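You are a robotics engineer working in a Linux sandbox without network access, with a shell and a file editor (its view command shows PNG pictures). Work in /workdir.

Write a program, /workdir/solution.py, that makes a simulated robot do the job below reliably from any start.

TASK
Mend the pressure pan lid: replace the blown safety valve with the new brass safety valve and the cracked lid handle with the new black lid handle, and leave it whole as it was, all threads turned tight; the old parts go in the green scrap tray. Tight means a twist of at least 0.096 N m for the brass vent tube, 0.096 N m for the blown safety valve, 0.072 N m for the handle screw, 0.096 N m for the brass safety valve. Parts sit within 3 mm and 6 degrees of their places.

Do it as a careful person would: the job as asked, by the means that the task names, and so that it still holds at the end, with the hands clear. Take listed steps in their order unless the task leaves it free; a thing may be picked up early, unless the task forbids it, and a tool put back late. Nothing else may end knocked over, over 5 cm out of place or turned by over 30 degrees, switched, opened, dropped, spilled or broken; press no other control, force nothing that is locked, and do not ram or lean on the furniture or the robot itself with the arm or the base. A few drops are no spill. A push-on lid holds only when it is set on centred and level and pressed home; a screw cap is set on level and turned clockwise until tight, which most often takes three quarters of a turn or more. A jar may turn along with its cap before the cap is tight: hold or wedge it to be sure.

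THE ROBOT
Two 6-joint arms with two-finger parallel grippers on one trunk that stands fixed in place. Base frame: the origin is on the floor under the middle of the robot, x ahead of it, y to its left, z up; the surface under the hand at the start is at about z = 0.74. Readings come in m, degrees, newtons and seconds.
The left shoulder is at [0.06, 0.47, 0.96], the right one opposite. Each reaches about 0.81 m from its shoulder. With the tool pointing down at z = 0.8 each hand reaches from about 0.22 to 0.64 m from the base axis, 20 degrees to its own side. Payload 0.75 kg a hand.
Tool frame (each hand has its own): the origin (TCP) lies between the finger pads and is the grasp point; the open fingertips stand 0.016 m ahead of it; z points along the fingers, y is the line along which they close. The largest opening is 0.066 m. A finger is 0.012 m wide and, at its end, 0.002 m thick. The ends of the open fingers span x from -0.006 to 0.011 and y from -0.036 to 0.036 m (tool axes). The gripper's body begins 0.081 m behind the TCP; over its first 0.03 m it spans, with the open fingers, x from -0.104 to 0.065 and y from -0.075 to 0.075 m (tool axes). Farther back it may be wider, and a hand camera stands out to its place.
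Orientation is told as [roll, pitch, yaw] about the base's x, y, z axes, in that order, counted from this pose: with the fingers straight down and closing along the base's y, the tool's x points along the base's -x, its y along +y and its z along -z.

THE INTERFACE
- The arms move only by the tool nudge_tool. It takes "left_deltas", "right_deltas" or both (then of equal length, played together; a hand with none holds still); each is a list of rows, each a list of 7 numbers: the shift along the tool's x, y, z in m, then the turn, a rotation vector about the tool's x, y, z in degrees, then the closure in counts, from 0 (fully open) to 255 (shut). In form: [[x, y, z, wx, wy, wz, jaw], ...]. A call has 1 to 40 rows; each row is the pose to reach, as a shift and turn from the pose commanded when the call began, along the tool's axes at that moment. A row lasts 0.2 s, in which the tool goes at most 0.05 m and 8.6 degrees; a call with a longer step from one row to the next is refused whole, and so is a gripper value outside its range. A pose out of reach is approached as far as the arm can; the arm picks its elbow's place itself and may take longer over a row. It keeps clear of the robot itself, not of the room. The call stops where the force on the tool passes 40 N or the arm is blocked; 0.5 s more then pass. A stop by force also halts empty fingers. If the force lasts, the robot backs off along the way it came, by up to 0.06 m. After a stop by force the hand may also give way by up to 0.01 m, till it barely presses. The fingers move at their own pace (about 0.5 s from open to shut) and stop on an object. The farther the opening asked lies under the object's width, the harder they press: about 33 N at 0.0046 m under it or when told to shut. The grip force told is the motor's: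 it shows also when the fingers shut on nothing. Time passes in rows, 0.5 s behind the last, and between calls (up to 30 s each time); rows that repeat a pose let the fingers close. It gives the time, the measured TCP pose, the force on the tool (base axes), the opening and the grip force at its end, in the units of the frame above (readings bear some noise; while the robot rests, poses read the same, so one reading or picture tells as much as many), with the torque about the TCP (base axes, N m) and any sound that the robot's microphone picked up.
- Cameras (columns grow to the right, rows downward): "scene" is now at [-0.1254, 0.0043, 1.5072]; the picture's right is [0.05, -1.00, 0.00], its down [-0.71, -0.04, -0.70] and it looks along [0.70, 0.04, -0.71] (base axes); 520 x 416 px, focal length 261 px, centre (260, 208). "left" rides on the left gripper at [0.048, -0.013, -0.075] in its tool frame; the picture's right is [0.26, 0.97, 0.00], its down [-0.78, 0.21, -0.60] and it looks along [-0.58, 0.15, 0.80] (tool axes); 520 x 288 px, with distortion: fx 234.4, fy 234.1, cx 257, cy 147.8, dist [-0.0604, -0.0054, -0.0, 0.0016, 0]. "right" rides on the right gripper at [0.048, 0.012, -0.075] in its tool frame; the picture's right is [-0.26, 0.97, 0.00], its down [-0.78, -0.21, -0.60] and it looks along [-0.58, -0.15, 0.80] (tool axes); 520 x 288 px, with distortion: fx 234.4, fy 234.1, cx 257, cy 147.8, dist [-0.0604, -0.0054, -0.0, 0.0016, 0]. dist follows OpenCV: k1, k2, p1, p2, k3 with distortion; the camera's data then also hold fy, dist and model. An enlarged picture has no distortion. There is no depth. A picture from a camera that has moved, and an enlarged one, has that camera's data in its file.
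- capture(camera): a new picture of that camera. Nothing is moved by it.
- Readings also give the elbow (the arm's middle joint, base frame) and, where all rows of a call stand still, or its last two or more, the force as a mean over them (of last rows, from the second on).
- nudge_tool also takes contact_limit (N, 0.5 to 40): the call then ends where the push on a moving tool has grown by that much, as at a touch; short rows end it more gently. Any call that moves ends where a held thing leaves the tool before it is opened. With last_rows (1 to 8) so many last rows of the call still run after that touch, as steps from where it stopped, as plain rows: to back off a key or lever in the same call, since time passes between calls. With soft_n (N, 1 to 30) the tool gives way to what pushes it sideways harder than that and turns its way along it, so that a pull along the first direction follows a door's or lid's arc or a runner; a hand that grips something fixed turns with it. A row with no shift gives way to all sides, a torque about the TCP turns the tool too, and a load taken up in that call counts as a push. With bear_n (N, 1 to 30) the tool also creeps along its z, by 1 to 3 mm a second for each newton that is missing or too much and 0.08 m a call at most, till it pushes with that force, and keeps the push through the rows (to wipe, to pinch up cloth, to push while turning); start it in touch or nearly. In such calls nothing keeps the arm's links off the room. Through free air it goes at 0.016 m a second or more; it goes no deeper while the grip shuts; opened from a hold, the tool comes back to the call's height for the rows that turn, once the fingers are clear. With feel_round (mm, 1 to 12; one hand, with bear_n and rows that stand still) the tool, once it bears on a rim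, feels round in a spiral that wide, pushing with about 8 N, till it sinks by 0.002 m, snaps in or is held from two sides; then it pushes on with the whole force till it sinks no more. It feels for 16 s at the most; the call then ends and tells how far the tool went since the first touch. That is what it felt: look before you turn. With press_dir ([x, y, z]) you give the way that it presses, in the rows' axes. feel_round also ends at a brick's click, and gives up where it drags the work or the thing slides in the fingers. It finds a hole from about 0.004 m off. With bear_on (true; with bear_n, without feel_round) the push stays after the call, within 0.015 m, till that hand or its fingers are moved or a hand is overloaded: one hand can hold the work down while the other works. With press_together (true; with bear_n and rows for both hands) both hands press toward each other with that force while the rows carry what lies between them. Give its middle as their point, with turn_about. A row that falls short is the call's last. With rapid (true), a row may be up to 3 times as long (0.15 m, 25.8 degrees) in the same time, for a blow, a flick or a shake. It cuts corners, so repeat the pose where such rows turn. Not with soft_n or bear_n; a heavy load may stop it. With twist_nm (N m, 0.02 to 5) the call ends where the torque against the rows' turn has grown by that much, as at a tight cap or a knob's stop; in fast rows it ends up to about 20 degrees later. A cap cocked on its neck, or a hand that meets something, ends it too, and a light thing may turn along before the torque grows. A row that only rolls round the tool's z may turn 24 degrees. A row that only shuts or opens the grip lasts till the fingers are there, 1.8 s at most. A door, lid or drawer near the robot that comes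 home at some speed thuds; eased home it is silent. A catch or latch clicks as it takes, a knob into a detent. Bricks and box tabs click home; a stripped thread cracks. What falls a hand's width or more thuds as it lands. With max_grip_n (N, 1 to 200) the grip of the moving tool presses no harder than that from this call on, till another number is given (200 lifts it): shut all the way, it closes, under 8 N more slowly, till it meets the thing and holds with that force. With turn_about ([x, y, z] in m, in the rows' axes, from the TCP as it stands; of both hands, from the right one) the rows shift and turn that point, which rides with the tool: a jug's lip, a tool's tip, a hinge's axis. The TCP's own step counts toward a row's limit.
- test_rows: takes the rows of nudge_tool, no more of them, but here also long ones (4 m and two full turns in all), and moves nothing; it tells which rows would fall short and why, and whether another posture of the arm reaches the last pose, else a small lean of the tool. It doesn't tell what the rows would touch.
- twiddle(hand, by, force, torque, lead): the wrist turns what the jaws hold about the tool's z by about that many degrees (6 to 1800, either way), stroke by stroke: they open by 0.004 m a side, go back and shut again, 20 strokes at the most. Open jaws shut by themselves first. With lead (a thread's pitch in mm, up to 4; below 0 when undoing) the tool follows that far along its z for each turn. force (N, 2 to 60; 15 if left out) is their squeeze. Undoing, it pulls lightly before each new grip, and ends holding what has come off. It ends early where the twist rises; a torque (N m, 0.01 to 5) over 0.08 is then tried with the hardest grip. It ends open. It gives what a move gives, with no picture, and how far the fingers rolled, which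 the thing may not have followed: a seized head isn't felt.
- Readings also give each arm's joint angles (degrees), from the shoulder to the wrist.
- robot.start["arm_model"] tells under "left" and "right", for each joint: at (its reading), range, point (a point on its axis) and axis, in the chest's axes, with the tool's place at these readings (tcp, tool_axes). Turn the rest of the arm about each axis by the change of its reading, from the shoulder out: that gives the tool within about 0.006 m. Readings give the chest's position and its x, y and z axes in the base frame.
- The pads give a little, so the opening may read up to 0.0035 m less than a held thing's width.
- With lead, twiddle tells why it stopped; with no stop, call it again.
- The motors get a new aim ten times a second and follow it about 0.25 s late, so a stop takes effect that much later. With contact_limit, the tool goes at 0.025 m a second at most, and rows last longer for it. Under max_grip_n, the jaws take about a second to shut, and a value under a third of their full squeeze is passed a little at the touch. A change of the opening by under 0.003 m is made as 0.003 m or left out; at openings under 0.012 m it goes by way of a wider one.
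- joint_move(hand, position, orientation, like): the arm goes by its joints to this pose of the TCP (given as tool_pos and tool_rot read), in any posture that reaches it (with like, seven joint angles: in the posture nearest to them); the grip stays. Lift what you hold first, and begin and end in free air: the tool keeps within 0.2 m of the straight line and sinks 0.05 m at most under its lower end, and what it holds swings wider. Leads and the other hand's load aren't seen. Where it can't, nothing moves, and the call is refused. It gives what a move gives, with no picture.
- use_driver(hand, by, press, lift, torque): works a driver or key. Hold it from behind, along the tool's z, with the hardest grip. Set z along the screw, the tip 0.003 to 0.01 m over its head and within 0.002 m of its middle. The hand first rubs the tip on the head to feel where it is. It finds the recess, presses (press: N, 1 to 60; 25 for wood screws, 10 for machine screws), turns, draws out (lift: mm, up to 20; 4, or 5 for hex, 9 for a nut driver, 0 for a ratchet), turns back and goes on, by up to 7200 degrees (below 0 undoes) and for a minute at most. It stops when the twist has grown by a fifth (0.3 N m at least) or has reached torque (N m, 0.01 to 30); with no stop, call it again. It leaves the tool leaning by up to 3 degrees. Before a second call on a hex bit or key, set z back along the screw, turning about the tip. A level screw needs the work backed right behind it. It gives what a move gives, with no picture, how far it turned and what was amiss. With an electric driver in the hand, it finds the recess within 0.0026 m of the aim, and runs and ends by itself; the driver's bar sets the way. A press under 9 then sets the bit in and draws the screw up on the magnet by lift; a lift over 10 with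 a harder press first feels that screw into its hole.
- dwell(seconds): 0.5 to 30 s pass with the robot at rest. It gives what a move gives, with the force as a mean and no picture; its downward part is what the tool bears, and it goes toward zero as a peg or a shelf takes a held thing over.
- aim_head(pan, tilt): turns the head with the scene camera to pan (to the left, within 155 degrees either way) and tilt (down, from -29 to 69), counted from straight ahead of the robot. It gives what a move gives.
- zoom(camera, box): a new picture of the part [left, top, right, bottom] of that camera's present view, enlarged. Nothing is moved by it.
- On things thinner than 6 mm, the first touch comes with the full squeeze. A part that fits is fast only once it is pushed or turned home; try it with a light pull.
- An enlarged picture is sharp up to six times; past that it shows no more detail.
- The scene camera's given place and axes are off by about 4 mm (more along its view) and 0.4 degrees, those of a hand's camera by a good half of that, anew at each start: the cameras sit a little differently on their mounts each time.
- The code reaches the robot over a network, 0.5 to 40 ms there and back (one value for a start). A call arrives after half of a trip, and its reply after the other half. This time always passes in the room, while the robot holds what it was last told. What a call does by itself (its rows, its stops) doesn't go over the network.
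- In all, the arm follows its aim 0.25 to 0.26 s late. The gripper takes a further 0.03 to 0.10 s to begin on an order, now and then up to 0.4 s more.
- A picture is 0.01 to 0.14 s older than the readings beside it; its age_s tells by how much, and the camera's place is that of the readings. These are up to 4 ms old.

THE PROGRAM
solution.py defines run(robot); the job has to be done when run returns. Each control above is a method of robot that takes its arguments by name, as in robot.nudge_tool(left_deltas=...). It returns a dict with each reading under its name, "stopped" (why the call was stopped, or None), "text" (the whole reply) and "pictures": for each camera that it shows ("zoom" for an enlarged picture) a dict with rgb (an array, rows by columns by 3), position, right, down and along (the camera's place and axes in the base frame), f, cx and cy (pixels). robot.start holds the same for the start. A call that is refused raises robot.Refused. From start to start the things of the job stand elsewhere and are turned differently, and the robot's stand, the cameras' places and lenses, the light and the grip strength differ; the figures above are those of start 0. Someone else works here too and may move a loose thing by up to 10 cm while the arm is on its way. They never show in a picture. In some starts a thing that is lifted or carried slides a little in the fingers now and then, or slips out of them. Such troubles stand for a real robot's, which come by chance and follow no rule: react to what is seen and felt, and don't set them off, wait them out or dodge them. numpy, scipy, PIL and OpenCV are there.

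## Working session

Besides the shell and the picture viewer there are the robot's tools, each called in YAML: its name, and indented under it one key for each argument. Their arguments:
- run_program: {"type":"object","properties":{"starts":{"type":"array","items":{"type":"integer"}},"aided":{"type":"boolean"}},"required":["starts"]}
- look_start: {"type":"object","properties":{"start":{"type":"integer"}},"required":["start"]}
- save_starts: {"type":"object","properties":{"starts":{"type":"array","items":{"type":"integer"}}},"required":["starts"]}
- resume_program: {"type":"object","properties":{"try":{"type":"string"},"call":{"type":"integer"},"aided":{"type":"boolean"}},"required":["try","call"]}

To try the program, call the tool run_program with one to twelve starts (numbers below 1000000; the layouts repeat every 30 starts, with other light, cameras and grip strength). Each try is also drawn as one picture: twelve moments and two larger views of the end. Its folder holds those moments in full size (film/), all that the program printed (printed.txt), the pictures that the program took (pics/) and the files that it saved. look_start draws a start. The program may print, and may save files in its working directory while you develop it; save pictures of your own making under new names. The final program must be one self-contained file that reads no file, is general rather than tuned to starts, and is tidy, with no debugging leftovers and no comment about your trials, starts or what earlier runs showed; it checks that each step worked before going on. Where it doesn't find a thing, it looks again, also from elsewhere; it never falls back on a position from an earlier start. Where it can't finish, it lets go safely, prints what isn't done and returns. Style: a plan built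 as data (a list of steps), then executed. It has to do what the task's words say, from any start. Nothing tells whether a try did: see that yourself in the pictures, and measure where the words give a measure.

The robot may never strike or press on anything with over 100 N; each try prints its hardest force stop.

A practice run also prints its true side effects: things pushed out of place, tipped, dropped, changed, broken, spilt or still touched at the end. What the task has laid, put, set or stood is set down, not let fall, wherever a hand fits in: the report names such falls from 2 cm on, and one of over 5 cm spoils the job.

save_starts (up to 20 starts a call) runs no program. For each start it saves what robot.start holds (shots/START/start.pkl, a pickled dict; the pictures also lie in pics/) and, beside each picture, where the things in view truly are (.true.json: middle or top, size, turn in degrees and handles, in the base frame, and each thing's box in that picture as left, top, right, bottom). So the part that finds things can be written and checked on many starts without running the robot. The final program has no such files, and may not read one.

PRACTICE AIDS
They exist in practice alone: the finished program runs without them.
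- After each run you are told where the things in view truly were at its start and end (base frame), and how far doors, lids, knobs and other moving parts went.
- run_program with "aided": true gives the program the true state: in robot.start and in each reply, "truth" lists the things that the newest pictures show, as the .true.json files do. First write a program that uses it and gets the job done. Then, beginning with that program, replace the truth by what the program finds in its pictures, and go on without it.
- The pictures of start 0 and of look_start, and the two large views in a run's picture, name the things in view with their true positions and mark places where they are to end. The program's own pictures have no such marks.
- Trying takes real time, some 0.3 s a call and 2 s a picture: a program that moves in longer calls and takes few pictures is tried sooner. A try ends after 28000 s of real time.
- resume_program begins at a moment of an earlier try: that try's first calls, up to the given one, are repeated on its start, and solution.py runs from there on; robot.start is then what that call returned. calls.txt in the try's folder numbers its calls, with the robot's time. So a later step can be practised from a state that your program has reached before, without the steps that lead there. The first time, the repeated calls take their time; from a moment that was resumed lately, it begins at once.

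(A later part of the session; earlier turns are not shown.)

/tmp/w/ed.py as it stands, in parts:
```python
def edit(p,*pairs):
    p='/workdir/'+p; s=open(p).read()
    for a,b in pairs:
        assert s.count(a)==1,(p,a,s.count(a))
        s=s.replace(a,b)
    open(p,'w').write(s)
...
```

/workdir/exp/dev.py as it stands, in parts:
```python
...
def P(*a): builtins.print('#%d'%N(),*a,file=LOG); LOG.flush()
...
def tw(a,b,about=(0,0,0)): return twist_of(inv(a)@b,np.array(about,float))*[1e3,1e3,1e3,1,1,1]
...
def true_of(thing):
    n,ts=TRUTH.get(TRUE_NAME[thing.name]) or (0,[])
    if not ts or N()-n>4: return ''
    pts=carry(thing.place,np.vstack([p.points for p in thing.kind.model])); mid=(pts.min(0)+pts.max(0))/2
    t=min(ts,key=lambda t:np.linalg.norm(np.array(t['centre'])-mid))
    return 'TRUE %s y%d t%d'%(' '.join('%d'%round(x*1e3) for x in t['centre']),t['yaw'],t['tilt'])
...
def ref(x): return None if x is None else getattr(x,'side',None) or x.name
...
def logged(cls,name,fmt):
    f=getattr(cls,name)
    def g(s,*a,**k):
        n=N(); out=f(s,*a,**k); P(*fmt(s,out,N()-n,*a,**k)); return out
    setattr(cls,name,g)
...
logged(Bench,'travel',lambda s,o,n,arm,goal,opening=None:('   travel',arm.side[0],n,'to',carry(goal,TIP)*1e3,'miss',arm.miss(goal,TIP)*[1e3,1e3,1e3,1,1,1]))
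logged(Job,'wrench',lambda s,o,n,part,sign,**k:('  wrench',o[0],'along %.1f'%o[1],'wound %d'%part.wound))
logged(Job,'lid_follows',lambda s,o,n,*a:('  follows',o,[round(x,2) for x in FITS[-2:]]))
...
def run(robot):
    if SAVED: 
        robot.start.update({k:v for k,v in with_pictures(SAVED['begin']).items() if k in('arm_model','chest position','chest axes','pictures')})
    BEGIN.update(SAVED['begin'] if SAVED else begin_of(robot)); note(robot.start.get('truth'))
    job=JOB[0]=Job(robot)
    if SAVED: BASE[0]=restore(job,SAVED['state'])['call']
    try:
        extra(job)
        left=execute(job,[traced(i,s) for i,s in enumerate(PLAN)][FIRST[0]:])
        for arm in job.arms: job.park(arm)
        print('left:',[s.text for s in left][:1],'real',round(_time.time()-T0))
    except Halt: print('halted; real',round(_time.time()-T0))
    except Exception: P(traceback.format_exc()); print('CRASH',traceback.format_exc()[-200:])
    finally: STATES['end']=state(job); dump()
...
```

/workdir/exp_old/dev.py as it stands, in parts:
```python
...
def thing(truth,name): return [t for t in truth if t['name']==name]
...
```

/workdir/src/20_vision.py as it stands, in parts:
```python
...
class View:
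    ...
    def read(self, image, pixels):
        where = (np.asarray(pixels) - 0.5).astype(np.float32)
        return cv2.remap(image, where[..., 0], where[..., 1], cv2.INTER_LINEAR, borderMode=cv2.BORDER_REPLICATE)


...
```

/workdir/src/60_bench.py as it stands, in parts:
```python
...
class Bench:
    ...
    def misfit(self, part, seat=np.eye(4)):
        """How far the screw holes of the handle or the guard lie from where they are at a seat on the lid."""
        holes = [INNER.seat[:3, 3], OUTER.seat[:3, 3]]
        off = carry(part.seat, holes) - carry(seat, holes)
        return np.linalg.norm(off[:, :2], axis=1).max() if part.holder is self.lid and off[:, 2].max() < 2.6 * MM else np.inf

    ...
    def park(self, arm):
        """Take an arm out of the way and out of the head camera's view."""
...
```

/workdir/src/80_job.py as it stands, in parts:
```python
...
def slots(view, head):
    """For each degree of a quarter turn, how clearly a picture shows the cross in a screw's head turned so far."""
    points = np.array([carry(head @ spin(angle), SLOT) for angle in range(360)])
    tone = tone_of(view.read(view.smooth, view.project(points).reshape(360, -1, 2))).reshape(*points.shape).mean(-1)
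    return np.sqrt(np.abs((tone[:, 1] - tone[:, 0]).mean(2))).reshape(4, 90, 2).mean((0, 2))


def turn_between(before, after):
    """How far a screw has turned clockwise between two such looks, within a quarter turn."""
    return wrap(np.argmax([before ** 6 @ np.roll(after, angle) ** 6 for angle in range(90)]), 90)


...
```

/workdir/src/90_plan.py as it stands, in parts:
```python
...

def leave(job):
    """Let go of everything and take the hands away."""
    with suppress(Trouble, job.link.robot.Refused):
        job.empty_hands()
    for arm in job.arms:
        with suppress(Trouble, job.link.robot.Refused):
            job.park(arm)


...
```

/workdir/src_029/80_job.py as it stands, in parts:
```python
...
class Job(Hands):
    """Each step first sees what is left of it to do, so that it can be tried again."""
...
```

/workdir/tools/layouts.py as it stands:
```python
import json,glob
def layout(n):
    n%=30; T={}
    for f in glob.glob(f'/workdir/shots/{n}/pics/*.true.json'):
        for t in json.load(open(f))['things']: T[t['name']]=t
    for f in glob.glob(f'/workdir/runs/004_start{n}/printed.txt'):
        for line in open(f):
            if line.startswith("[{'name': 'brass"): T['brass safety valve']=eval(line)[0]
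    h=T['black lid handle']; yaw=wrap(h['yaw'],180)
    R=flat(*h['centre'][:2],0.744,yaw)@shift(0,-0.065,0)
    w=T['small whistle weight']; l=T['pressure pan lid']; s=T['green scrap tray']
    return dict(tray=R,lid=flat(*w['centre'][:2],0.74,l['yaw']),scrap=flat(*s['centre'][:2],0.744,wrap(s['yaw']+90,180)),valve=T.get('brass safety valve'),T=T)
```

```bash
cd /workdir && cat src/70_handling.py
```

```text
# ---------------------------------------------------------------- picking up and putting down

Choice = namedtuple("Choice", "cost grip opening seat")
Leg = namedtuple("Leg", "cost arm spot choice")
NO_WAY, HOPELESS, REGRIP = Choice(np.inf, None, None, None), 30.0, 6.0
SPIRAL = [(0, 0, 0)] * 3 + [(MM * np.cos(a), MM * np.sin(a), 0) for a in np.arange(5) * 4 * np.pi / 5]


def leaning(up):
    """What it costs to lean the hand so far that the base's z lies along `up` in the tool's axes."""
    lean, sideways = np.degrees(np.arccos(np.clip(-up[..., 2], -1, 1))), np.degrees(np.arcsin(np.clip(up[..., 1], -1, 1)))
    return np.where(lean < 56, (lean / 22) ** 2 + (sideways / 9) ** 2, np.inf)


def crowding(arm, tool, width, solids, own):
    """What it costs to close or open the fingers on a thing there, and the opening to use."""
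    best = np.inf, None
    if clearance(solids + own, carry(tool, hand_points(width + 2.5 * MM)), MM) < 0.2 * MM:
        return best
    strain = arm.strain(tool)
    for side, extra in ((7 * MM, 0.0), (3 * MM, 1.0)):
        opening = max(width + 2 * side, 0.014)
        points = carry(tool, hand_points(opening))
        if strain + extra < best[0] and clearance(solids + own, points, MM) > 0.2 * MM:
            room = min(clearance(solids, points + height * MM * UP, 6 * MM) for height in (4, 11, 20, 35))
            if room > MM:
                best = min(best, (strain + extra + ((6 * MM - room) / (2.5 * MM)) ** 2, opening), key=lambda b: b[0])
    return best


class Hands(Finder):
    """Takes things from wherever they lie to wherever they are to go."""

    def choose(self, arm, thing, place, spot, memo=None):
        """The grip that suits best both to take a thing at a place and to put it at a spot."""
        memo, grips = {} if memo is None else memo, thing.kind.grips
        if "solids" not in memo:
            memo["solids"] = self.solids(thing), [part for part in self.whole(thing)[1] if part.blocks]
        solids, model = memo["solids"]

        def crowded(where, grip):
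            key = arm, ((where @ grip.tool).round(4) + 0.0).tobytes(), grip.width
            if key not in memo:
                memo[key] = crowding(arm, where @ grip.tool, grip.width, solids, moved(model, where))
            return memo[key]

        places = np.array([place] + [spot.place(seat) for seat in spot.seats])
        leans = leaning(places[:, 2, :3] @ np.array([grip.tool[:3, :3] for grip in grips]))
        costs = np.array([[grip.cost] for grip in grips]) + leans[:, :1] + spot.fuss * leans[:, 1:]
        best = Choice(HOPELESS, None, None, None)
        for index, k in zip(*np.unravel_index(np.argsort(costs, axis=None), costs.shape)):
            if costs[index, k] > best.cost - 0.3:
                break
            cost, opening = crowded(place, grips[index])
            if costs[index, k] + cost < best.cost - 0.3:
                cost += costs[index, k] + crowded(places[k + 1], grips[index])[0]
                best = min(best, Choice(cost, grips[index], opening, spot.seats[k]), key=cost_of)
        return best if best.grip else NO_WAY

    def choose_seat(self, arm, thing, spot):
        """The seat of a spot that suits best for a thing as it is held."""
        solids, options = self.solids(), []
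        for seat in spot.seats:
            tool = spot.place(seat) @ inv(thing.seat)
            if leaning(tool[2, :3]) < HOPELESS:
                cost, opening = crowding(arm, shift(0, 0, 1.5 * MM) @ tool, arm.opening + 1.5 * MM, solids, [])
                options.append(Choice(cost + spot.fuss * leaning(tool[2, :3]) + gap(arm.place, tool)[1] / 180, None, opening, seat))
        return min((choice for choice in options if choice.cost < HOPELESS), key=cost_of, default=NO_WAY)

    def approach(self, arm, thing, tool, opening, slacks=AT_REST):
        """Bring the open fingers round a thing, looking on the way. `tool` gives their newest goal."""
        top = carry(thing.place, thing.kind.points)
        top = top[np.linalg.norm((top - carry(tool(), TIP))[:, :2], axis=1) < 0.03, 2].max()
        over = top - carry(tool(), TIP)[2] + 6 * MM
        self.travel(arm, shift(0, 0, over + 0.025) @ tool(), opening)
        self.examine(arm, thing, slacks=slacks)
        arm.move(shift(0, 0, over + 2 * MM) @ tool(), pace=0.008)
        for _ in range(3):
            arm.settle(shift(0, 0, over) @ tool())
            self.examine(arm, thing, slacks=slacks)
            if np.linalg.norm(arm.miss(tool(), TIP)[:2]) < 2.5 * MM:
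                break
        self.descend(arm, tool())

    def descend(self, arm, goal):
        level = carry(goal, TIP)[2]
        if arm.height() > level + 3 * MM:
            arm.line_up(goal, within=0.7 * MM)
            arm.plumb(level + 2 * MM)
        arm.line_up(goal, sinking=True)
        arm.sink(level)

    def seize(self, arm, thing, choice):
        self.approach(arm, thing, lambda: thing.place @ choice.grip.tool, choice.opening)
        if not -6 * MM < arm.grip(0.0) - choice.grip.width < 3 * MM or arm.opening < 0.5 * MM:
            self.withdraw(arm, choice.opening)
            raise Trouble(f"the fingers missed the {thing.name}")

    def withdraw(self, arm, opening):
        arm.grip(opening)
        arm.plumb(arm.height() + 0.018)

    def grasp(self, arm, thing, choice):
        """Close the fingers on a part, which they draw to their middle."""
        self.seize(arm, thing, choice)
        line, thing.hints = arm.place[:3, 1], [(thing.holder, thing.seat)]
        off = carry(arm.place, (0, 0, 0.01)) - carry(thing.place @ choice.grip.tool, (0, 0, 0.01))
        thing.put(arm, pose(line * (line @ off)) @ thing.place)

    def take(self, arm, thing, choice):
        holder = thing.holder
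        self.grasp(arm, thing, choice)
        start = arm.place
        if holder is self.lid and thing.post:
            arm.plumb(arm.height() + 9 * MM)
            if self.lid_follows(arm, start):
                arm.plumb(carry(start, TIP)[2] + MM)
                arm.bear()
                thing.holder, thing.seat = thing.hints[0]
                thing.wound, holder.stray = max(thing.wound, 0.0) + 200, UNSURE
                self.withdraw(arm, choice.opening)
                raise Trouble(f"the {thing.name} is not free yet")
        thing.wound = 0.0
        if holder:
            holder.stray = NUDGED
        arm.plumb(carry(start, TIP)[2] + 0.024)
        self.check_hold(arm, thing)

    def lid_follows(self, arm, start):
        """Whether the lid has come up with a part that was gripped at `start`, and hangs from it."""
        lid, point = self.lid, carry(start, TIP)
        views, (riders, model) = arm.views(point, 0.10), self.whole(lid)
        others, about = self.hiders(arm, point, lid, *riders), carry(inv(lid.place), point)
        rise = carry(arm.place, TIP) - point
        tipped = lid.place @ twist(np.r_[0, 0, 0, 0, -np.degrees(rise[2] / (about[0] + 0.098)), 0], about)
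        still, lifted = (find(views, model, place, doubts(1.2 * MM, 1.0), about, others) for place in (lid.place, pose(rise) @ tipped))
        return lifted.score > max(still.score + 0.05, FAIR) and (carry(lifted.place, about) - point)[2] > 0.6 * rise[2]

    def check_hold(self, arm, thing, views=None):
        """See how a thing sits in the fingers."""
        if arm.opening < 0.5 * MM:
            raise Trouble(f"the {thing.name} has slipped out of the fingers")
        slacks = BY_ITS_HEAD if thing.kind is SCREWS else IN_HAND
        if not self.refit(arm, views or arm.views(thing.focus, thing.kind.spans[-1]), thing, slacks):
            raise Trouble(f"the {thing.name} has shifted in the fingers")

    def lookout(self, arm, thing, above, target):
        """A pose near `above` from which a held thing hides little of its target."""
        marks = target + MM * np.array([(x, y, 0.5) for x in range(-16, 17, 8) for y in range(-16, 17, 8)])
        points, solids, options = self.outline(arm), self.solids(), []
        ahead, aside = np.cross(above[:3, 1], -UP), above[:3, 1] * (1, 1, 0)
        for x, y in product((0, -0.022), (0, -0.035, 0.035)):
            tool = pose(x * ahead + y * aside) @ above
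            arm.lens.camera = tool @ arm.mount
            shown = arm.lens.inside(arm.lens.project(marks), 12) & ~hidden(
                arm.lens.eye, marks, [(hand(arm.opening), tool), (thing.kind.model, tool @ thing.seat)], MM)
            if clearance(solids, carry(tool, points), 0.01) > 8 * MM:
                options.append((shown.mean() - np.hypot(x, y) * 4 - 0.05 * arm.strain(tool), tool))
        return max(options, key=lambda option: option[0], default=(0, above))[1]

    def compare(self, arm, thing, base, target):
        """See a held thing and the place where it is to go in the same pictures."""
        views = arm.views(carry(thing.place, thing.kind.foot), *thing.kind.spans)
        self.sight(arm, views, base, target)
        self.check_hold(arm, thing, views[::-1])

    def put(self, arm, thing, spot, choice):
        """Set a held thing down, or into its hole, and let go."""
        base, seat, depth = spot.holder, choice.seat, spot.depth
        exact = base is self.lid or depth > 0

        def goal(height):
            return shift(0, 0, depth + height) @ spot.place(seat) @ inv(thing.seat)

        def foot():
            return carry(thing.seat, thing.kind.foot)

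        def mouth():
            return carry(spot.place(seat), thing.kind.foot) + depth * UP

        def sinks(by, rest, spare=0.0):
            return arm.sink(mouth()[2] - by, foot(), spare) < rest

        thing.hints = [(base, seat)] + thing.hints[-1:]
        self.travel(arm, self.lookout(arm, thing, goal(0.035), mouth()))
        if base and not self.sight(arm, arm.views(mouth(), 0.16, 0.06), base, mouth()):
            raise Lost(base)
        self.check_hold(arm, thing)
        self.travel(arm, goal(0.022))
        arm.move(goal(7 * MM), pace=0.006)
        for nudge in SPIRAL:
            arm.settle(goal(3.5 * MM), foot())
            for _ in range(3 * exact):
                self.compare(arm, thing, base, mouth())
                if np.abs(arm.miss(goal(3.5 * MM), foot()) / ([2 * MM] * 3 + [2.5] * 3)).max() < 1:
                    break
                arm.settle(goal(3.5 * MM), foot())
            arm.line_up(pose(nudge) @ goal(0), foot(), sinking=True, within=(0.35 if depth else 1.0) * MM)
            if not depth:
                sinks(0.7 * MM, 0)
                break
            if sinks(3.2 * MM, 1.6 * MM):
                if depth > 5.2 * MM:
                    arm.plumb(mouth()[2] - depth + MM, foot())
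                if sinks(depth, max(2 * MM, depth / 3), spare=MM):
                    break
            arm.plumb(mouth()[2] + 3.5 * MM, foot())
        else:
            raise Trouble(f"the {thing.name} does not go into its place")
        if exact and not depth:
            self.trim(arm, thing)
        off = carry(spot.place(seat), thing.kind.foot) - carry(arm.place, foot())
        self.release(arm, thing, base, off if depth else off * UP, choice.opening)

    def release(self, arm, thing, base, off, opening):
        """Let go of a thing, which then lies `off` from where it was held, and see that it does."""
        arm.bear(2)
        thing.put(base, pose(off) @ thing.place)
        self.withdraw(arm, opening)
        if base:
            base.stray = NUDGED
        self.examine(arm, thing)

    def trim(self, arm, thing):
        """Slide a held part that rests on the lid till it is seen to be in its place."""
        for _ in range(4):
            arm.bear()
            self.compare(arm, thing, self.lid, carry(self.lid.place, thing.kind.foot))
            goal, foot = self.lid.place @ inv(thing.seat), carry(thing.seat, thing.kind.foot)
            if np.abs(arm.miss(goal, foot)[[0, 1, 5]] / (0.6 * MM, 0.6 * MM, 1.2)).max() < 1:
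                return
            arm.line_up(goal, foot)

    def straighten(self, arm, thing):
        """Push a part that lies askew on the lid into its place."""
        choice = self.choose(arm, thing, thing.place, Spot(self.lid, [np.eye(4)]))
        if choice is NO_WAY:
            raise Trouble(f"the fingers have no room at the {thing.name}")
        self.grasp(arm, thing, choice)
        self.trim(arm, thing)
        self.release(arm, thing, self.lid, np.zeros(3), choice.opening)

    def set_down(self, arm, thing):
        """Free a hand: where the thing lies best, or else on the table just as it is held."""
        arm.bear()
        with suppress(Trouble):
            arm.plumb(arm.height() + 0.012)
            self.check_hold(arm, thing)
            stops = self.stopovers(thing, [arm], Spot(self.lid, [np.eye(4)]))
            legs = [Leg(choice.cost + REGRIP * (not stop.depth), arm, stop, choice)
                    for stop in stops for choice in [self.choose_seat(arm, thing, stop)] if choice is not NO_WAY]
            for leg in sorted(legs, key=cost_of)[:2]:
                with suppress(Trouble):
                    if thing.holder is arm:
                        self.put(arm, thing, leg.spot, leg.choice)
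        if thing.holder is arm and arm.grip(0.0) > 0.5 * MM:
            with suppress(Trouble):
                way = carry(self.free_seats(thing, None, thing.kind.rests[0], [arm], [0], 0.07)[0] - thing.place, thing.kind.middle)
                self.travel(arm, shift(*way[:2], TABLE + 0.025 - carry(arm.place, self.outline(arm))[:, 2].min()) @ arm.place)
            for level in np.arange(arm.height(), TABLE + 2 * MM, -4 * MM):
                if arm.sink(level) > 3.5 * MM:
                    break
            arm.bear()
            arm.grip(arm.opening + 0.012)
        if thing.holder is arm:
            thing.put(None, thing.place)
            thing.lost = True

    def stopovers(self, thing, arms, spot):
        """Spots to take a new grip at, first those where a thing lies most nearly as it has to end."""
        wanted, kind = spot.place(spot.seats[0])[2, :3], thing.kind
        stops = [self.rack(thing)] if kind.thread and spot.holder is self.lid else []
        for rest in sorted(kind.rests, key=lambda rest: angle_between(rest[2, :3], wanted)):
            headings = (0, 30) if kind.thread and abs(rest[2, 2]) > 0.99 else range(0, 360, 45)
            seats = self.free_seats(thing, None, rest, arms, headings, 0.07, 3 if kind.thread else 1)
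            stops += [Spot(None, [seat @ spin(angle) for angle in kind.spins]) for seat in seats]
        return stops

    def rack(self, thing):
        """The first hole of the rack that is free and takes a screw or valve."""
        holes = RACK_HOLES[2:] if thing.kind is VALVES else RACK_HOLES[1::-1]
        others = [other.focus for other in self.known(thing)
                  if other.kind.thread and other.holder not in self.arms]
        x = max((x * MM for x, _ in holes),
                key=lambda x: min([0.012] + [np.linalg.norm(carry(self.tray.place, (x, 0, 0.02)) - p) for p in others]))
        depth = min(-thing.kind.foot[2], (RACK_TOP - 4) * MM)
        height = RACK_TOP * MM - depth - thing.kind.foot[2]
        return Spot(self.tray, [flat(x, 0, height, heading) for heading in range(0, 360, 30)], depth)

    def next_leg(self, thing, arm, spot):
        """Which hand takes a thing where next, on the easiest way to a spot that `arm` is to put it at."""
        memo = {}

        def first_leg(stop, onward):
            if thing.holder in self.arms:
                choices = {thing.holder: self.choose_seat(thing.holder, thing, stop)}
            else:
                choices = {one: self.choose(one, thing, thing.place, stop, memo) for one in self.arms if one.distance(thing.focus) < 0.72}
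            return min([Leg(choice.cost + onward, one, stop, choice) for one, choice in choices.items() if one is arm or stop is not spot],
                       key=cost_of, default=Leg(np.inf, arm, stop, NO_WAY))

        best, goals = first_leg(spot, 0.0), {spot: 0.0}
        stops = self.stopovers(thing, {arm, self.nearest_arm(thing.focus)}, spot) if best.cost > 1.5 * REGRIP else []
        for legs in (1, 2, 3):
            reached = {}
            for stop in stops:
                if best.cost < (2 * legs - 0.5) * REGRIP:
                    return best
                onward = REGRIP + min([self.choose(arm, thing, stop.place(stop.seats[0]), goal, memo).cost + rest
                                       for goal, rest in goals.items()], default=np.inf)
                if onward < best.cost:
                    best = min(best, first_leg(stop, onward), key=cost_of)
                    reached[stop] = onward
            goals = dict(sorted(reached.items(), key=lambda item: item[1])[:8])
            stops = [stop for stop in stops if stop not in reached]
        if best.cost == np.inf and thing.holder in self.arms:
            best = min((first_leg(stop, 0.0) for stop in self.stopovers(thing, [thing.holder], spot)), key=cost_of)
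        if best.cost == np.inf:
            raise Trouble(f"no hand finds a way to take the {thing.name} there")
        return best

    def bring(self, thing, arm, spot):
        """Take a thing to a spot, with stops to turn it or to change hands where that is needed."""
        for _ in range(5):
            leg = None
            if thing.holder not in self.arms:
                viewer = self.nearest_arm(thing.focus, arm)
                if gap(viewer.place, pose(thing.focus))[0] > 0.06 or thing.viewer is not viewer:
                    self.visit(viewer, thing)
                leg = self.next_leg(thing, arm, spot)
                if leg.arm is not viewer:
                    self.visit(leg.arm, thing)
                self.take(leg.arm, thing, leg.choice)
                leg = leg._replace(choice=self.choose_seat(leg.arm, thing, leg.spot))
            if not leg or leg.choice is NO_WAY:
                leg = self.next_leg(thing, arm, spot)
            self.put(leg.arm, thing, leg.spot, leg.choice)
            if leg.spot is spot:
                return
        raise Trouble(f"the {thing.name} could not be turned the right way up")

    def drag_lid(self, goal):
        """Slide the lid along the table."""
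        arm, lid = self.left, self.lid
        choice = self.choose(arm, lid, lid.place, Spot(None, [goal]))
        if choice is NO_WAY:
            raise Trouble("the lid is out of reach")
        self.seize(arm, lid, choice)
        hold = inv(arm.place) @ lid.place
        try:
            arm.move(shift(0, 0, MM) @ goal @ inv(hold), pace=0.006, turn_pace=1.5)
            arm.bear()
        finally:
            there = arm.place @ hold
            lid.seat = pose(carry(there, lid.kind.focus) * (1, 1, 0) + TABLE * UP) @ spin(yaw_of(there)) @ pose(
                -lid.kind.focus * (1, 1, 0))
            lid.stray = (3 * MM, 3.0)
            self.withdraw(arm, choice.opening)
        self.examine(arm, lid)

    def can_slide(self, goal):
        """Whether the lid has room to slide to a place."""
        shadow = np.vstack([samples(LID[:1], 0.02), samples(HANDLE[4:5], 0.02)]) * (1, 1, 0) + 9 * MM * UP
        grip, solids, rooms = samples(HANDLE[2:4], 0.02) * (1, 1, 0) + 0.03 * UP, self.solids(self.lid), []
        for share in np.linspace(0, 1, 5):
            low, high = (carry(between(self.lid.place, goal, share), points) for points in (shadow, grip))
            rooms.append(min(self.room(low, solids).min(), self.room(high, solids).min(), self.brink(low).min()))
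        return min(rooms) > min(0.018, rooms[0] - 2 * MM)
```

```bash
cd /workdir && cat src/80_job.py; cat tools/mock.py tools/mockdev.py tools/mocklib.py tools/rp.py mk.sh
```

```text
# ---------------------------------------------------------------- the steps of the job

TWIST = 0.2


def slots(view, head):
    """For each degree of a quarter turn, how clearly a picture shows the cross in a screw's head turned so far."""
    points = np.array([carry(head @ spin(angle), SLOT) for angle in range(360)])
    tone = tone_of(view.read(view.smooth, view.project(points).reshape(360, -1, 2))).reshape(*points.shape).mean(-1)
    return np.sqrt(np.abs((tone[:, 1] - tone[:, 0]).mean(2))).reshape(4, 90, 2).mean((0, 2))


def turn_between(before, after):
    """How far a screw has turned clockwise between two such looks, within a quarter turn."""
    return wrap(np.argmax([before ** 6 @ np.roll(after, angle) ** 6 for angle in range(90)]), 90)


class Job(Hands):
    """Each step first sees what is left of it to do, so that it can be tried again."""

    home = None

    def survey(self):
        for arm in self.arms:
            if not arm.calibrated:
                arm.calibrate()
        for base in self.bases:
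            if base.seat is None:
                self.locate(base)
        self.map_table()
        self.visit(self.left, self.tray)
        if self.things["new valve"] not in self.known():
            self.search(self.things["new valve"])

    def empty_hands(self):
        for arm in self.arms:
            thing = self.held(arm)
            if thing:
                self.set_down(arm, thing)
            if arm.height() < TABLE + 0.1:
                arm.bear()
                self.withdraw(arm, max(arm.opening + 6 * MM, 0.014) if arm.jaw == SHUT else None)

    def recover(self):
        """After a setback: free the hands, and find what has gone astray."""
        self.empty_hands()
        for thing in self.things.values():
            if thing.lost and thing in self.bases:
                self.locate(thing)
            elif thing.lost:
                self.search(thing)

    def pull_in(self):
        """Slide the lid to where the left hand can stand upright over its screws."""
        arm, lid = self.left, self.lid
        self.visit(arm, lid)
        self.home = lid.place if self.home is None else self.home

        def beyond(place):
            return max(arm.distance(carry(place, post.seat[:3, 3])) for post in (OUTER, VENT)) - 0.52

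        def cost(place):
            far = self.right.distance(carry(place, (0.175, 0, 0))) - 0.58
            return (gap(place, lid.place)[0] / 0.1 + (gap(place, lid.place)[1] / 30) ** 2
                    + (max(beyond(place), 0) / 0.01) ** 2 + (max(far, 0) / 0.04) ** 2)

        if beyond(lid.place) > 0.018:
            options = [shift(x * MM, y * MM) @ lid.place @ spin(turned)
                       for x, y, turned in product(range(-160, 21, 10), range(-60, 161, 10), range(-24, 25, 8))]
            self.drag_lid(next(place for place in sorted(options, key=cost) if self.can_slide(place)))
            if beyond(lid.place) > 0.035:
                raise Trouble("the lid is still too far away")

    def put_back(self):
        """Slide the lid to where it stood."""
        distance, angle = gap(self.lid.place, self.home)
        if (distance > 0.015 or angle > 8) and self.can_slide(self.home):
            self.drag_lid(self.home)

    def store(self, part, side, tray):
        """Set a part down in a tray."""
        arm, tray = getattr(self, side), self.things[tray]
        if part.holder is not tray:
            self.undo(part)
            self.bring(part, arm, Spot(tray, self.free_seats(part, tray, part.kind.rests[0], [arm])))

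    def shelve(self, part):
        """Stand a screw in the rack."""
        if part.holder is not self.tray or part.seat[2, 2] < 0.95:
            self.undo(part)
            self.bring(part, self.left, self.rack(part))

    def mount(self, part):
        """Put the handle on the lid's studs, or the guard on the handle. What lies over it has to come off first."""
        handle, guard = self.things["new handle"], self.things["guard"]
        screws = [thing for thing in self.known() if thing.kind is SCREWS and thing.holder is self.lid]
        if part is guard:
            self.mount(handle)
        for attempt in range(4):
            if self.misfit(part) < (1.3 + 0.3 * attempt if part is guard else 3.0) * MM:
                return
            if part is guard and self.misfit(part) < 9 * MM:
                self.straighten(self.left, part)
            else:
                for screw in screws:
                    self.shelve(screw)
                if part is handle and guard.holder is self.lid:
                    self.store(guard, "left", "repair tray")
                self.bring(part, self.left, Spot(self.lid, [np.eye(4)], 0.0 if part is guard else STUDS))
            self.examine(self.left, self.lid, part.focus)
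        raise Trouble(f"the {part.name} does not sit in its place")

    def stands(self, part):
        """Whether a screw or valve is in its hole."""
        if not part.post or part.holder is not self.lid:
            return False
        length = part.kind.thread.length
        return (np.linalg.norm((part.seat - part.post.seat)[:2, 3]) < 3 * MM and part.seat[2, 2] > 0.97
                and part.rise < length + min(0.6 * (-part.kind.foot[2] - length), 3.5 * MM))

    def insert(self, part):
        """Stand a screw or valve in its hole, on the start of its thread."""
        if not self.stands(part):
            hole, thread = part.post.seat[:3, 3], part.kind.thread
            if part.kind is SCREWS:
                self.mount(self.things["guard"])
                hole = (hole + carry(self.things["guard"].seat, hole)) / 2
            seat = shift(*hole[:2], part.post.seat[2, 3] + thread.length)
            self.bring(part, self.left, Spot(self.lid, [seat @ spin(heading) for heading in range(0, 360, 30)],
                                             -part.kind.foot[2] - thread.length))
        if not self.stands(part):
            raise Trouble(f"the {part.name} does not stand in its hole")

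    # ------------------------------------------------------------ turning

    def engage(self, part, sign):
        """Have the open fingers round a screw or valve. Gives the roll at which to grip it for a stroke.
        A screw's head is so flat that the fingertips have to rest on the guard while it is near its seat."""
        arm, post, thread = self.left, part.post, part.kind.thread
        slacks = [((0.6 * MM, 0.6 * MM, 1.5 * MM), (2, 2, 13 if thread.period else 0.1))]
        wide = thread.opening + 7 * MM

        def hover():
            return np.clip(0.6 * (part.rise - (1.6 if sign > 0 else 0.7) * MM), 0, 2 * MM)

        def tool():
            return self.lid.place @ pose((part.seat - post.seat)[:3, 3] * (1, 1, 0) + hover() * UP) @ post.tool

        if gap(arm.place, tool())[0] > 8 * MM:
            self.approach(arm, part, tool, wide, slacks)
        for attempt in range(7):
            resting = not thread.period and hover() < 0.3 * MM
            if resting:
                arm.sink(carry(tool(), TIP)[2] - 1.2 * MM)
                arm.bear(post.rest)
            view = self.examine(arm, part, slacks=slacks)[-1]
            miss = arm.miss(tool(), TIP)
            aside, high = np.linalg.norm(miss[:2]), abs(miss[2]) > thread.leeway * (1.5 if resting else 1.1) + 0.1 * MM * attempt
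            if aside < thread.leeway * (1 + 0.15 * attempt) and not high and abs(miss[5]) < 3:
                break
            if aside > 3 * MM or high and resting:
                arm.grip(wide)
                arm.plumb(carry(tool(), TIP)[2] + 4 * MM)
                arm.settle(shift(0, 0, 3 * MM) @ tool())
                self.descend(arm, tool())
            elif high:
                arm.plumb(carry(tool(), TIP)[2])
            arm.line_up(tool(), within=0.45 * thread.leeway)
        else:
            raise Trouble(f"the fingers do not get round the {part.name}")
        arm.set_jaw(thread.opening)
        if thread.period:
            start = -0.4 * sign * post.half
            return start + wrap(yaw_of(arm.place) - yaw_of(part.place) - start, thread.period)
        part.slots = slots(view, pose(carry(part.place, (0, 0, 4 * MM)), self.lid.place[:3, :3]))
        return -sign * post.half

    def wind(self, part, degrees):
        """Note that a part has been turned clockwise by so much."""
        thread = part.kind.thread
        rise = np.clip(part.rise - degrees / 360 * thread.pitch, 0, thread.length)
        part.seat = shift(0, 0, rise) @ part.post.seat @ spin(yaw_of(part.seat) - degrees)
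        part.wound += degrees
        self.lid.stray = NUDGED

    def grips_it(self, part):
        return -2.6 * MM < self.left.opening - part.kind.thread.width < 3 * MM

    def let_go(self, part):
        """Open the fingers and roll back to the middle of the stroke."""
        self.left.grip(part.kind.thread.opening)
        self.left.roll(wrap(yaw_of(self.left.place) - yaw_of(self.lid.place @ part.post.tool)))

    def spin_to(self, part, sign, goal):
        """Turn a part that runs easily till `wound` has come to a goal. The part's height keeps that count honest."""
        arm, half, thread = self.left, part.post.half, part.kind.thread
        for _ in range(int(abs(goal - part.wound) / (10 * half)) + 4):
            if sign * (goal - part.wound) <= 0:
                return
            start = self.engage(part, sign)
            seen = 360 * (thread.length + 0.3 * MM - part.rise + sign * 0.6 * MM) / thread.pitch
            if sign > 0 or seen > 0:
                part.wound = sign * min(sign * part.wound, sign * seen)
            rolled = 0.0
            for _ in range(2):
                count = int(np.clip(np.ceil(sign * (goal - part.wound) / (2 * half)), 1, 4 if thread.period else 5))
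                starts = [start] + [-sign * half] * (count - 1)
                sound = not arm.strokes([angle - rolled for angle in starts], sign * half - rolled) and self.grips_it(part)
                if sound or sign > 0:
                    self.wind(part, sum(sign * half - angle for angle in starts))
                if not sound or sign * (goal - part.wound) <= 0:
                    break
                start, rolled = -sign * half, sign * half
            self.let_go(part)
        raise Trouble(f"the {part.name} does not turn as it should")

    def wrench(self, part, sign, needed):
        """Slow strokes with the lid pressed down: clockwise till so many have met the part's seat, the other way
        till so many have turned it. At its seat a valve stops the wrist or takes the lid along, and a screw
        stays behind in the fingers."""
        arm, post, thread = self.left, part.post, part.kind.thread
        start, count = self.engage(part, sign), 0
        for _ in range(int(700 / post.half)):
            heading, before, touching = yaw_of(self.lid.place), part.slots, arm.touching
            arm.roll(start)
            arm.grip(0.0)
            sound, stopped, rolled = self.grips_it(part), None, 0.0
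            if sound:
                arm.bear(thread.press)
                rolled = yaw_of(arm.place)
                stopped = arm.roll(sign * post.half - start, pace=5.0, **(dict(twist_nm=TWIST) if sign > 0 else {}))
                sound, rolled = self.grips_it(part), wrap(rolled - yaw_of(arm.place))
                self.wind(part, rolled)
                arm.bear(post.rest if touching else 0)
            self.let_go(part)
            self.lid.stray = (2 * MM, 0.5 * post.half)
            start = self.engage(part, sign)
            if thread.period:
                turned = rolled - wrap(heading - yaw_of(self.lid.place))
                stuck = stopped or abs(rolled - turned) > 8
            else:
                turned = sign * (wrap(sign * turn_between(before, part.slots) - 20, 90) + 20)
                stuck = abs(turned) < (6 if sign > 0 else 20)
            part.wound += turned - rolled
            if sound:
                count = count + 1 if bool(stuck) == (sign > 0) else max(count - 2, 0)
            if count == needed:
                return
        raise Trouble(f"the {part.name} does not {'get tight' if sign > 0 else 'come loose'}")

    def undo(self, part):
        """Unscrew a part till it stands loose in its hole."""
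        if self.stands(part) and part.wound > -0.1 * part.full - 220:
            if part.wound > part.full - 270:
                self.wrench(part, -1, 1 if part.kind.thread.period else 2)
            self.spin_to(part, -1, -0.1 * part.full - 220)
            self.withdraw(self.left, part.kind.thread.opening)

    def run_down(self, part):
        """Screw a part in till shortly before its seat."""
        self.insert(part)
        self.spin_to(part, 1, part.full - 130)

    def tighten(self, part):
        """Turn a part on till it is tight on its seat. One that sticks before its seat has to come out again."""
        self.run_down(part)
        self.wrench(part, 1, 2 if part.kind.thread.period else 5)
        if part.rise > 2 * MM:
            self.shelve(part)
            raise Trouble(f"the {part.name} stuck before its seat")
        part.seat, part.wound = part.post.seat @ spin(yaw_of(part.seat)), part.full
        self.withdraw(self.left, part.kind.thread.opening)
"""Kinematic mock: runs the plan with perception stubbed out. usage: mock.py layouts..."""
import glob,pickle,time,sys
for f in sorted(glob.glob('/workdir/src/*.py')): exec(compile(open(f).read(),f,'exec'))
exec(open('/workdir/tools/layouts.py').read())
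np.set_printoptions(precision=2,suppress=True,linewidth=200)
class Robot:
    class Refused(Exception): pass
    def __init__(s,n):
        s.start=pickle.load(open(f'/workdir/shots/{n}/start.pkl','rb')); s.now={k:v for k,v in s.start.items() if k!='pictures'}; s.t=0; s.calls=0; s.pics=0
    def nudge_tool(s,**k):
        side='left' if 'left_deltas' in k else 'right'; a=getattr(JOB,side); rows=np.array(k[side+'_deltas'])
        assert 1<=len(rows)<=40,len(rows)
        prev=np.eye(4); base=a.chain.forward(a.aim); q=a.aim
        for r in rows:
            T=pose(r[:3],turn(r[3:6])); d,ang=gap(prev,T); w=turn_of(prev[:3,:3].T@T[:3,:3]); prev=T
            if d>0.05 or (ang>8.6 and not(ang<=24 and np.linalg.norm(w[:2])<0.05 and d<1e-4)): raise RuntimeError(('step too long',d,ang,w))
            c=a.chain.solve(base@T,q); q=c
            j=a.joints if 'j' not in dir() else j
            j=np.clip(j,c-LEAD_UP,c+LEAD_DOWN)
        T=a.chain.forward(j); s.t+=0.2*len(rows)+0.5; s.calls+=1
        s.now[side+'_tool_pos']=T[:3,3]; s.now[side+'_tool_rot']=Rotation.from_matrix(T[:3,:3]@DOWNWARD).as_euler('xyz',degrees=True)
        s.now[side+'_joint angles']=np.insert(j,2,0)
        lead=(c-j)[:3]; wr=a.chain.walk(j)[1][4]
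        s.now[side+'_wrist_force']=np.linalg.lstsq(-np.degrees(a.chain.slopes(j,wr)[:3,:3]).T,lead/SOFTNESS[:3]/(1 if a.touching else 2),rcond=None)[0]
        jaw=rows[-1][6]; s.now[side+'_opening']=np.interp(-jaw,[-255,-210,-200,-150,-80,0],[0,11.8,14,26.9,45.1,66.1])*MM
        if jaw==255: s.now[side+'_opening']=WIDTH[side]
        s.now['stopped']='twist' if 'twist_nm' in k else None
        return dict(s.now)
WIDTH={}
def views(s,point,*spans): JOB.link.robot.pics+=len(spans); return [None]*len(spans)
Arm.views=views; Arm.calibrate=lambda s:None
def sight(s,arm,views,base,point,without=None): arm.learnt_at=arm.joints; base.viewer=arm; return True
def refit(s,arm,views,thing,slacks): thing.viewer=arm; thing.seen=True; return True
Bench.sight=sight; Bench.refit=refit
Job.lid_follows=lambda *a:False
def locate(s,b):
    s.park(s.left); s.park(s.right)
    l=LAY[{'lid':'lid','repair tray':'tray','scrap tray':'scrap'}[b.name]].copy(); l[2,3]=0.74; b.seat=l
def map_table(s):
    x=s.tray.place[0,3]; s.edges=np.array([[-1,0,x-0.23],[0,1,-s.tray.place[1,3]-0.22],[1,0,-x-0.2]])
def search(s,t):
    v=LAY['valve'] or dict(centre=(0.45,0.57,0.749),yaw=0,tilt=0)
    R=turn((0,0,v['yaw']))@turn((v['tilt'],0,0)); t.seat=pose(np.array(v['centre'])-R@(0,0,0.0025)+(0,0,0.0005),R); t.lost=False
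Job.locate=locate; Job.map_table=map_table; Job.search=search
_seize=Hands.seize
def lean(T): return round(angle_between(T[:3,2],-UP))
def seize(s,arm,thing,c):
    WIDTH[arm.side]=c.grip.width-0.0013; T=thing.place@c.grip.tool
    if V: print('   take',arm.side,thing.name,'cost %.1f'%c.cost,'lean',lean(T),'open',round(c.opening*1e3),'tip',carry(c.grip.tool,TIP)*1e3,'q',arm.posture(T).round())
    _seize(s,arm,thing,c)
Hands.seize=seize
_put=Hands.put
def put(s,arm,thing,spot,c):
    T=spot.place(c.seat)@inv(thing.seat)
    if V: print('   put',arm.side,thing.name,spot.holder and spot.holder.name,c.seat[:3,3]*1e3,round(yaw_of(c.seat)),'cost %.1f'%c.cost,'lean',lean(T),'open',round(c.opening*1e3),'q',arm.posture(T).round())
    else: print(' ',thing.name.split()[0]+thing.name.split()[-1][0],'%.0f/%d'%(c.cost,lean(T)),end='')
    _put(s,arm,thing,spot,c)
Hands.put=put
_eng=Job.engage
def eng(s,part,sign): WIDTH['left']=0.017 if part.kind is VALVES else 0.0077; return _eng(s,part,sign)
Job.engage=eng
V='-v' in sys.argv
for n in [int(a) for a in sys.argv[1:] if a[0]!='-']:
    LAY=layout(n); r=Robot(n); JOB=Job(r); t0=time.time(); print(n,end=' ')
    for st in PLAN:
        t=time.time(); L=JOB.lid.seat
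        left=execute(JOB,[st])
        if st.skill is Job.pull_in: print('drag',((JOB.lid.seat-L)[:2,3]*1e3).round(),round(yaw_of(JOB.lid.seat)-yaw_of(L)),end=' ')
        if V: print(st.text,'sim',round(r.t),'calls',r.calls,'pics',r.pics,'cpu %.1f'%(time.time()-t))
        if left: print('FAILED',st.text); break
    print(' sim',round(r.t),'cpu',round(time.time()-t0))
"""The mock with the dev wrappers on top, through run(), to catch crashes in dev code."""
import os,sys; os.makedirs('/tmp/md',exist_ok=True); os.chdir('/tmp/md')
src=open('/workdir/tools/mock.py').read().split("_seize=Hands.seize")[0]; exec(src)
class FV: id=0; camera=np.eye(4)
Arm.views=lambda s,point,*spans:[FV()]*len(spans)
_mz=Hands.seize
def seize(s,arm,thing,c): WIDTH[arm.side]=c.grip.width-0.0013; _mz(s,arm,thing,c)
Hands.seize=seize
_me=Job.engage
def eng(s,part,sign): WIDTH['left']=0.017 if part.kind is VALVES else 0.0077; return _me(s,part,sign)
Job.engage=eng
for f in ('dev','watch','opt'): exec(compile(open(f'/workdir/exp/{f}.py').read(),f,'exec'))
LAST[0]=(1,1,0)
_ji=Job.__init__
class Hold(list):
    def __getattr__(s,k): return getattr(s[0],k)
JOB=Hold([None])
n=int(sys.argv[1]); LAY=layout(n); run(Robot(n))
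"""Kinematic mock: runs the plan with perception stubbed out. usage: mock.py layouts..."""
import glob,pickle,time,sys
for f in sorted(glob.glob('/workdir/src/*.py')): exec(compile(open(f).read(),f,'exec'))
exec(open('/workdir/tools/layouts.py').read())
np.set_printoptions(precision=2,suppress=True,linewidth=200)
class Robot:
    class Refused(Exception): pass
    def __init__(s,n):
        s.start=pickle.load(open(f'/workdir/shots/{n}/start.pkl','rb')); s.now={k:v for k,v in s.start.items() if k!='pictures'}; s.t=0; s.calls=0; s.pics=0
    def nudge_tool(s,**k):
        side='left' if 'left_deltas' in k else 'right'; a=getattr(JOB,side); rows=np.array(k[side+'_deltas'])
        assert 1<=len(rows)<=40,len(rows)
        prev=np.eye(4); base=a.chain.forward(a.aim); q=a.aim
        for r in rows:
            T=pose(r[:3],turn(r[3:6])); d,ang=gap(prev,T); w=turn_of(prev[:3,:3].T@T[:3,:3]); prev=T
            if d>0.05 or (ang>8.6 and not(ang<=24 and np.linalg.norm(w[:2])<0.05 and d<1e-4)): raise RuntimeError(('step too long',d,ang,w))
            c=a.chain.solve(base@T,q); q=c
            j=a.joints if 'j' not in dir() else j
            j=np.clip(j,c-LEAD_UP,c+LEAD_DOWN)
        T=a.chain.forward(j); s.t+=0.2*len(rows)+0.5; s.calls+=1
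        s.now[side+'_tool_pos']=T[:3,3]; s.now[side+'_tool_rot']=Rotation.from_matrix(T[:3,:3]@DOWNWARD).as_euler('xyz',degrees=True)
        s.now[side+'_joint angles']=np.insert(j,2,0)
        lead=(c-j)[:3]; wr=a.chain.walk(j)[1][4]
        s.now[side+'_wrist_force']=np.linalg.lstsq(-np.degrees(a.chain.slopes(j,wr)[:3,:3]).T,lead/SOFTNESS[:3]/(1 if a.touching else 2),rcond=None)[0]
        jaw=rows[-1][6]; s.now[side+'_opening']=np.interp(-jaw,[-255,-210,-200,-150,-80,0],[0,11.8,14,26.9,45.1,66.1])*MM
        if jaw==255: s.now[side+'_opening']=WIDTH[side]
        s.now['stopped']='twist' if 'twist_nm' in k else None
        return dict(s.now)
WIDTH={}
def views(s,point,*spans): JOB.link.robot.pics+=len(spans); return [None]*len(spans)
Arm.views=views; Arm.calibrate=lambda s:None
def sight(s,arm,views,base,point,without=None): arm.learnt_at=arm.joints; base.viewer=arm; return True
def refit(s,arm,views,thing,slacks): thing.viewer=arm; thing.seen=True; return True
Bench.sight=sight; Bench.refit=refit
Job.lid_follows=lambda *a:False
def locate(s,b):
    s.park(s.left); s.park(s.right)
    l=LAY[{'lid':'lid','repair tray':'tray','scrap tray':'scrap'}[b.name]].copy(); l[2,3]=0.74; b.seat=l
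def map_table(s):
    x=s.tray.place[0,3]; s.edges=np.array([[-1,0,x-0.225],[0,1,-s.tray.place[1,3]-0.22],[1,0,-x-0.2]])
def search(s,t):
    v=LAY['valve'] or dict(centre=(0.45,0.57,0.749),yaw=0,tilt=0)
    R=turn((0,0,v['yaw']))@turn((v['tilt'],0,0)); t.seat=pose(np.array(v['centre'])-R@(0,0,0.0025)+(0,0,0.0005),R); t.lost=False
Job.locate=locate; Job.map_table=map_table; Job.search=search
_seize=Hands.seize
def lean(T): return round(angle_between(T[:3,2],-UP))
def seize(s,arm,thing,c):
    WIDTH[arm.side]=c.grip.width-0.0013; T=thing.place@c.grip.tool
    if V: print('   take',arm.side,thing.name,'cost %.1f'%c.cost,'lean',lean(T),'open',round(c.opening*1e3),'tip',carry(c.grip.tool,TIP)*1e3,'q',arm.posture(T).round())
    _seize(s,arm,thing,c)
Hands.seize=seize
_put=Hands.put
def put(s,arm,thing,spot,c):
    T=spot.place(c.seat)@inv(thing.seat)
    if V: print('   put',arm.side,thing.name,spot.holder and spot.holder.name,c.seat[:3,3]*1e3,round(yaw_of(c.seat)),'cost %.1f'%c.cost,'lean',lean(T),'open',round(c.opening*1e3),'q',arm.posture(T).round())
    else: print(' ',thing.name.split()[0]+thing.name.split()[-1][0],'%.0f/%d'%(c.cost,lean(T)),end='')
    _put(s,arm,thing,spot,c)
Hands.put=put
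_eng=Job.engage
def eng(s,part,sign): WIDTH['left']=0.017 if part.kind is VALVES else 0.0077; return _eng(s,part,sign)
Job.engage=eng
"""Offline replay. from rp import *; R=Run('024_start5'); R.show(n)"""
import glob,sys,pickle,time,os
os.makedirs('/tmp/rp',exist_ok=True); _cwd=os.getcwd(); os.chdir('/tmp/rp')
for f in sorted(glob.glob('/workdir/src/*.py'))+['/workdir/exp/dev.py','/workdir/tools/draw.py']: exec(compile(open(f).read(),f,'exec'))
os.chdir(_cwd)
print=builtins.print
QUIET=[False]
def P(*a):
    if not QUIET[0]: builtins.print(*a)
class FakeRobot:
    class Refused(Exception): pass
    def __init__(s,start): s.start=start
class Run:
    def __init__(s,name):
        s.D=pickle.load(open(f'/workdir/runs/{name}/calls.pkl','rb')); s.pics=pickle.load(open(f'/workdir/runs/{name}/pics.pkl','rb'))
        s.job=Job(FakeRobot(with_pictures(s.D['begin']))); s.looks=s.D['looks']
    def call(s,n): return s.D['calls'][n-1-s.D['base']]
    def picture(s,n):
        p=s.pics[n]; return dict(p,rgb=cv2.imdecode(np.frombuffer(p['rgb'],np.uint8),1))
    def look(s,n,f=None,k=0): return [l for l in s.looks if l['n']==n and f in(None,l['f'])][k]
    def at(s,l,after=False):
        restore(s.job,l['after' if after and 'after' in l else 'state'],True); arm=getattr(s.job,l['arm'])
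        return arm,[View(s.picture(i),arm.place@arm.mount) for i,_ in l['views']]
    def drawn(s,n,sc=1.5,raw=False,which=None):
        l=[l for l in s.looks if l['n']==n][-1]; arm,views=s.at(l,True); out=[]
        for v in (views if which is None else [views[which]]):
            bodies=[(t.kind.model,t.place) for t in s.job.known()]
            out.append(cv2.resize(v.rgb[...,::-1],None,fx=sc,fy=sc,interpolation=cv2.INTER_CUBIC) if raw else overlay(v,bodies+[(fingers(arm.opening),arm.place)],[arm.in_view()],sc))
        return out
def save(name,ims,cols=2):
    h=max(i.shape[0] for i in ims); w=max(i.shape[1] for i in ims); rows=-(-len(ims)//cols); out=np.zeros((rows*h,cols*w,3),np.uint8)
    for k,i in enumerate(ims): out[k//cols*h:k//cols*h+i.shape[0],k%cols*w:k%cols*w+i.shape[1]]=i
    cv2.imwrite(f'/workdir/view/{name}.png',out)
#!/bin/bash
cat src/*.py exp/dev.py "$@" > solution.py; python3 -c "import ast;ast.parse(open('solution.py').read())"
```

```bash
cd /workdir && cat /tmp/w/ed.py; cat > /tmp/w/e1.py <<'EOF'
exec(open('/tmp/w/ed.py').read())
edit('exp/dev.py',
("logged(Job,'wrench',lambda s,o,n,part,sign,**k:('  wrench',o[0],'along %.1f'%o[1],'wound %d'%part.wound))",
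 "logged(Job,'wrench',lambda s,o,n,part,sign,needed:('  WRENCHED',part.name,sign,'calls',n,'wound %d'%part.wound,true_of(part)))\n"
 "_tb=turn_between\ndef turn_between(a,b):\n    o=_tb(a,b); P('  turn_between',o); return o\n"
 "logged(Job,'trim',lambda s,o,n,arm,thing:('  trimmed',n,tw(s.lid.place,thing.place,thing.kind.foot)))\n"
 "logged(Job,'set_down',lambda s,o,n,arm,thing:('  SET DOWN',thing.name,n,ref(thing.holder),thing.lost))\n"
 "logged(Job,'straighten',lambda s,o,n,arm,thing:('  STRAIGHTENED',thing.name,n,'%.1f'%(s.misfit(thing)*1e3)))\n"
 "logged(Job,'mount',lambda s,o,n,thing:('  mounted',thing.name,n,'%.1f'%(s.misfit(thing)*1e3)))"),
("        for arm in job.arms: job.park(arm)\n","        leave(job)\n"))
edit('tools/mock.py',
("Job.lid_follows=lambda *a:False\n",
 "Job.lid_follows=lambda *a:False\nSIGN=[1]\ndef slots(*a): return None\ndef turn_between(a,b): return 0 if SIGN[0]>0 else -36\n"
 "_mw=Job.wrench\ndef wr(s,part,sign,needed): SIGN[0]=sign; return _mw(s,part,sign,needed)\nJob.wrench=wr\n"))
EOF
python3 /tmp/w/e1.py; (python3 tools/mock.py 0 1 2 3 4 5 6 7 8 9 > /tmp/w/m1.txt 2>&1 &) ; python3 tools/mock.py 10 11 12 13 14 15 16 17 18 19 > /tmp/w/m2.txt 2>&1; sleep 5; cat /tmp/w/m1.txt /tmp/w/m2.txt
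```

```text
def edit(p,*pairs):
    p='/workdir/'+p; s=open(p).read()
    for a,b in pairs:
        assert s.count(a)==1,(p,a,s.count(a))
        s=s.replace(a,b)
    open(p,'w').write(s)
def cut(p,a,b,new):
    p='/workdir/'+p; s=open(p).read(); assert s.count(a)==1,(a,s.count(a)); i=s.index(a); j=s.index(b,i) if b else len(s); open(p,'w').write(s[:i]+new+s[j:])
10 drag [-100.   30.] -8   inners 0/0  outers 0/7  guardg 0/1  crackedh 1/5  blownv 4/38  newv 1/8  newh 1/1  guardg 0/0  inners 0/0  outers 1/0 sim 1283 cpu 20
11 drag [-40.  20.] -8   inners 0/0  outers 0/7  guardg 0/1  crackedh 0/2  blownv 0/7  blownv 0/8  newv 0/0  newh 1/1  guardg 0/0  inners 1/0  outers 1/0 sim 1314 cpu 27
12 drag [-30.  50.] 8   inners 0/0  outers 0/7  guardg 1/1  crackedh 1/10  blownv 1/15  blownv 1/15  newv 0/0  newh 1/1  guardg 1/0  inners 1/0  outers 1/0 sim 1316 cpu 61
13 drag [-20.  20.] -8   inners 0/0  outers 0/7  guardg 0/1  crackedh 0/5  blownv 2/22  newv 0/8  newh 1/1  guardg 0/0  inners 1/0  outers 1/0 sim 1287 cpu 25
14 drag [0. 0.] 0   inners 0/0  outers 0/7  guardg 0/1  crackedh 1/18  blownv 0/1  blownv 1/0  newv 0/0  newh 1/1  guardg 0/0  inners 1/0  outers 1/0 sim 1278 cpu 26
15 drag [0. 0.] 0   inners 0/0  outers 0/7  guardg 0/7  crackedh 1/18  blownv 0/0  blownv 0/0  newv 0/8  newh 1/1  guardg 0/8  inners 1/0  outers 1/0 sim 1270 cpu 23
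16 drag [-30.  10.] -16   inners 0/0  outers 0/7  guardg 0/1  crackedh 0/2  blownv 1/8  blownv 0/7  newv 0/0  newh 1/1  guardg 0/0  inners 1/0  outers 1/0 sim 1302 cpu 29
17 drag [-20.  20.] -8   inners 0/0  outers 0/7  guardg 0/1  crackedh 1/5  blownv 2/30  newv 7/53  newv 0/0  newh 1/1  guardg 0/0  inners 1/0  outers 1/0 sim 1325 cpu 28
18 drag [-10.  20.] -8   inners 0/0  outers 0/7  guardg 0/0  crackedh 0/5  blownv 2/30  newv 1/0  newv 11/46  newh 1/1  guardg 1/0  inners 1/0  outers 1/0 sim 1326 cpu 34
19 drag [-80.  20.] -8   inners 0/0  outers 1/15  guardg 0/1  crackedh 1/5  blownv 2/30  newv 0/0  newh 1/1  guardg 0/0  inners 0/0  outers 1/0 sim 1257 cpu 33
```

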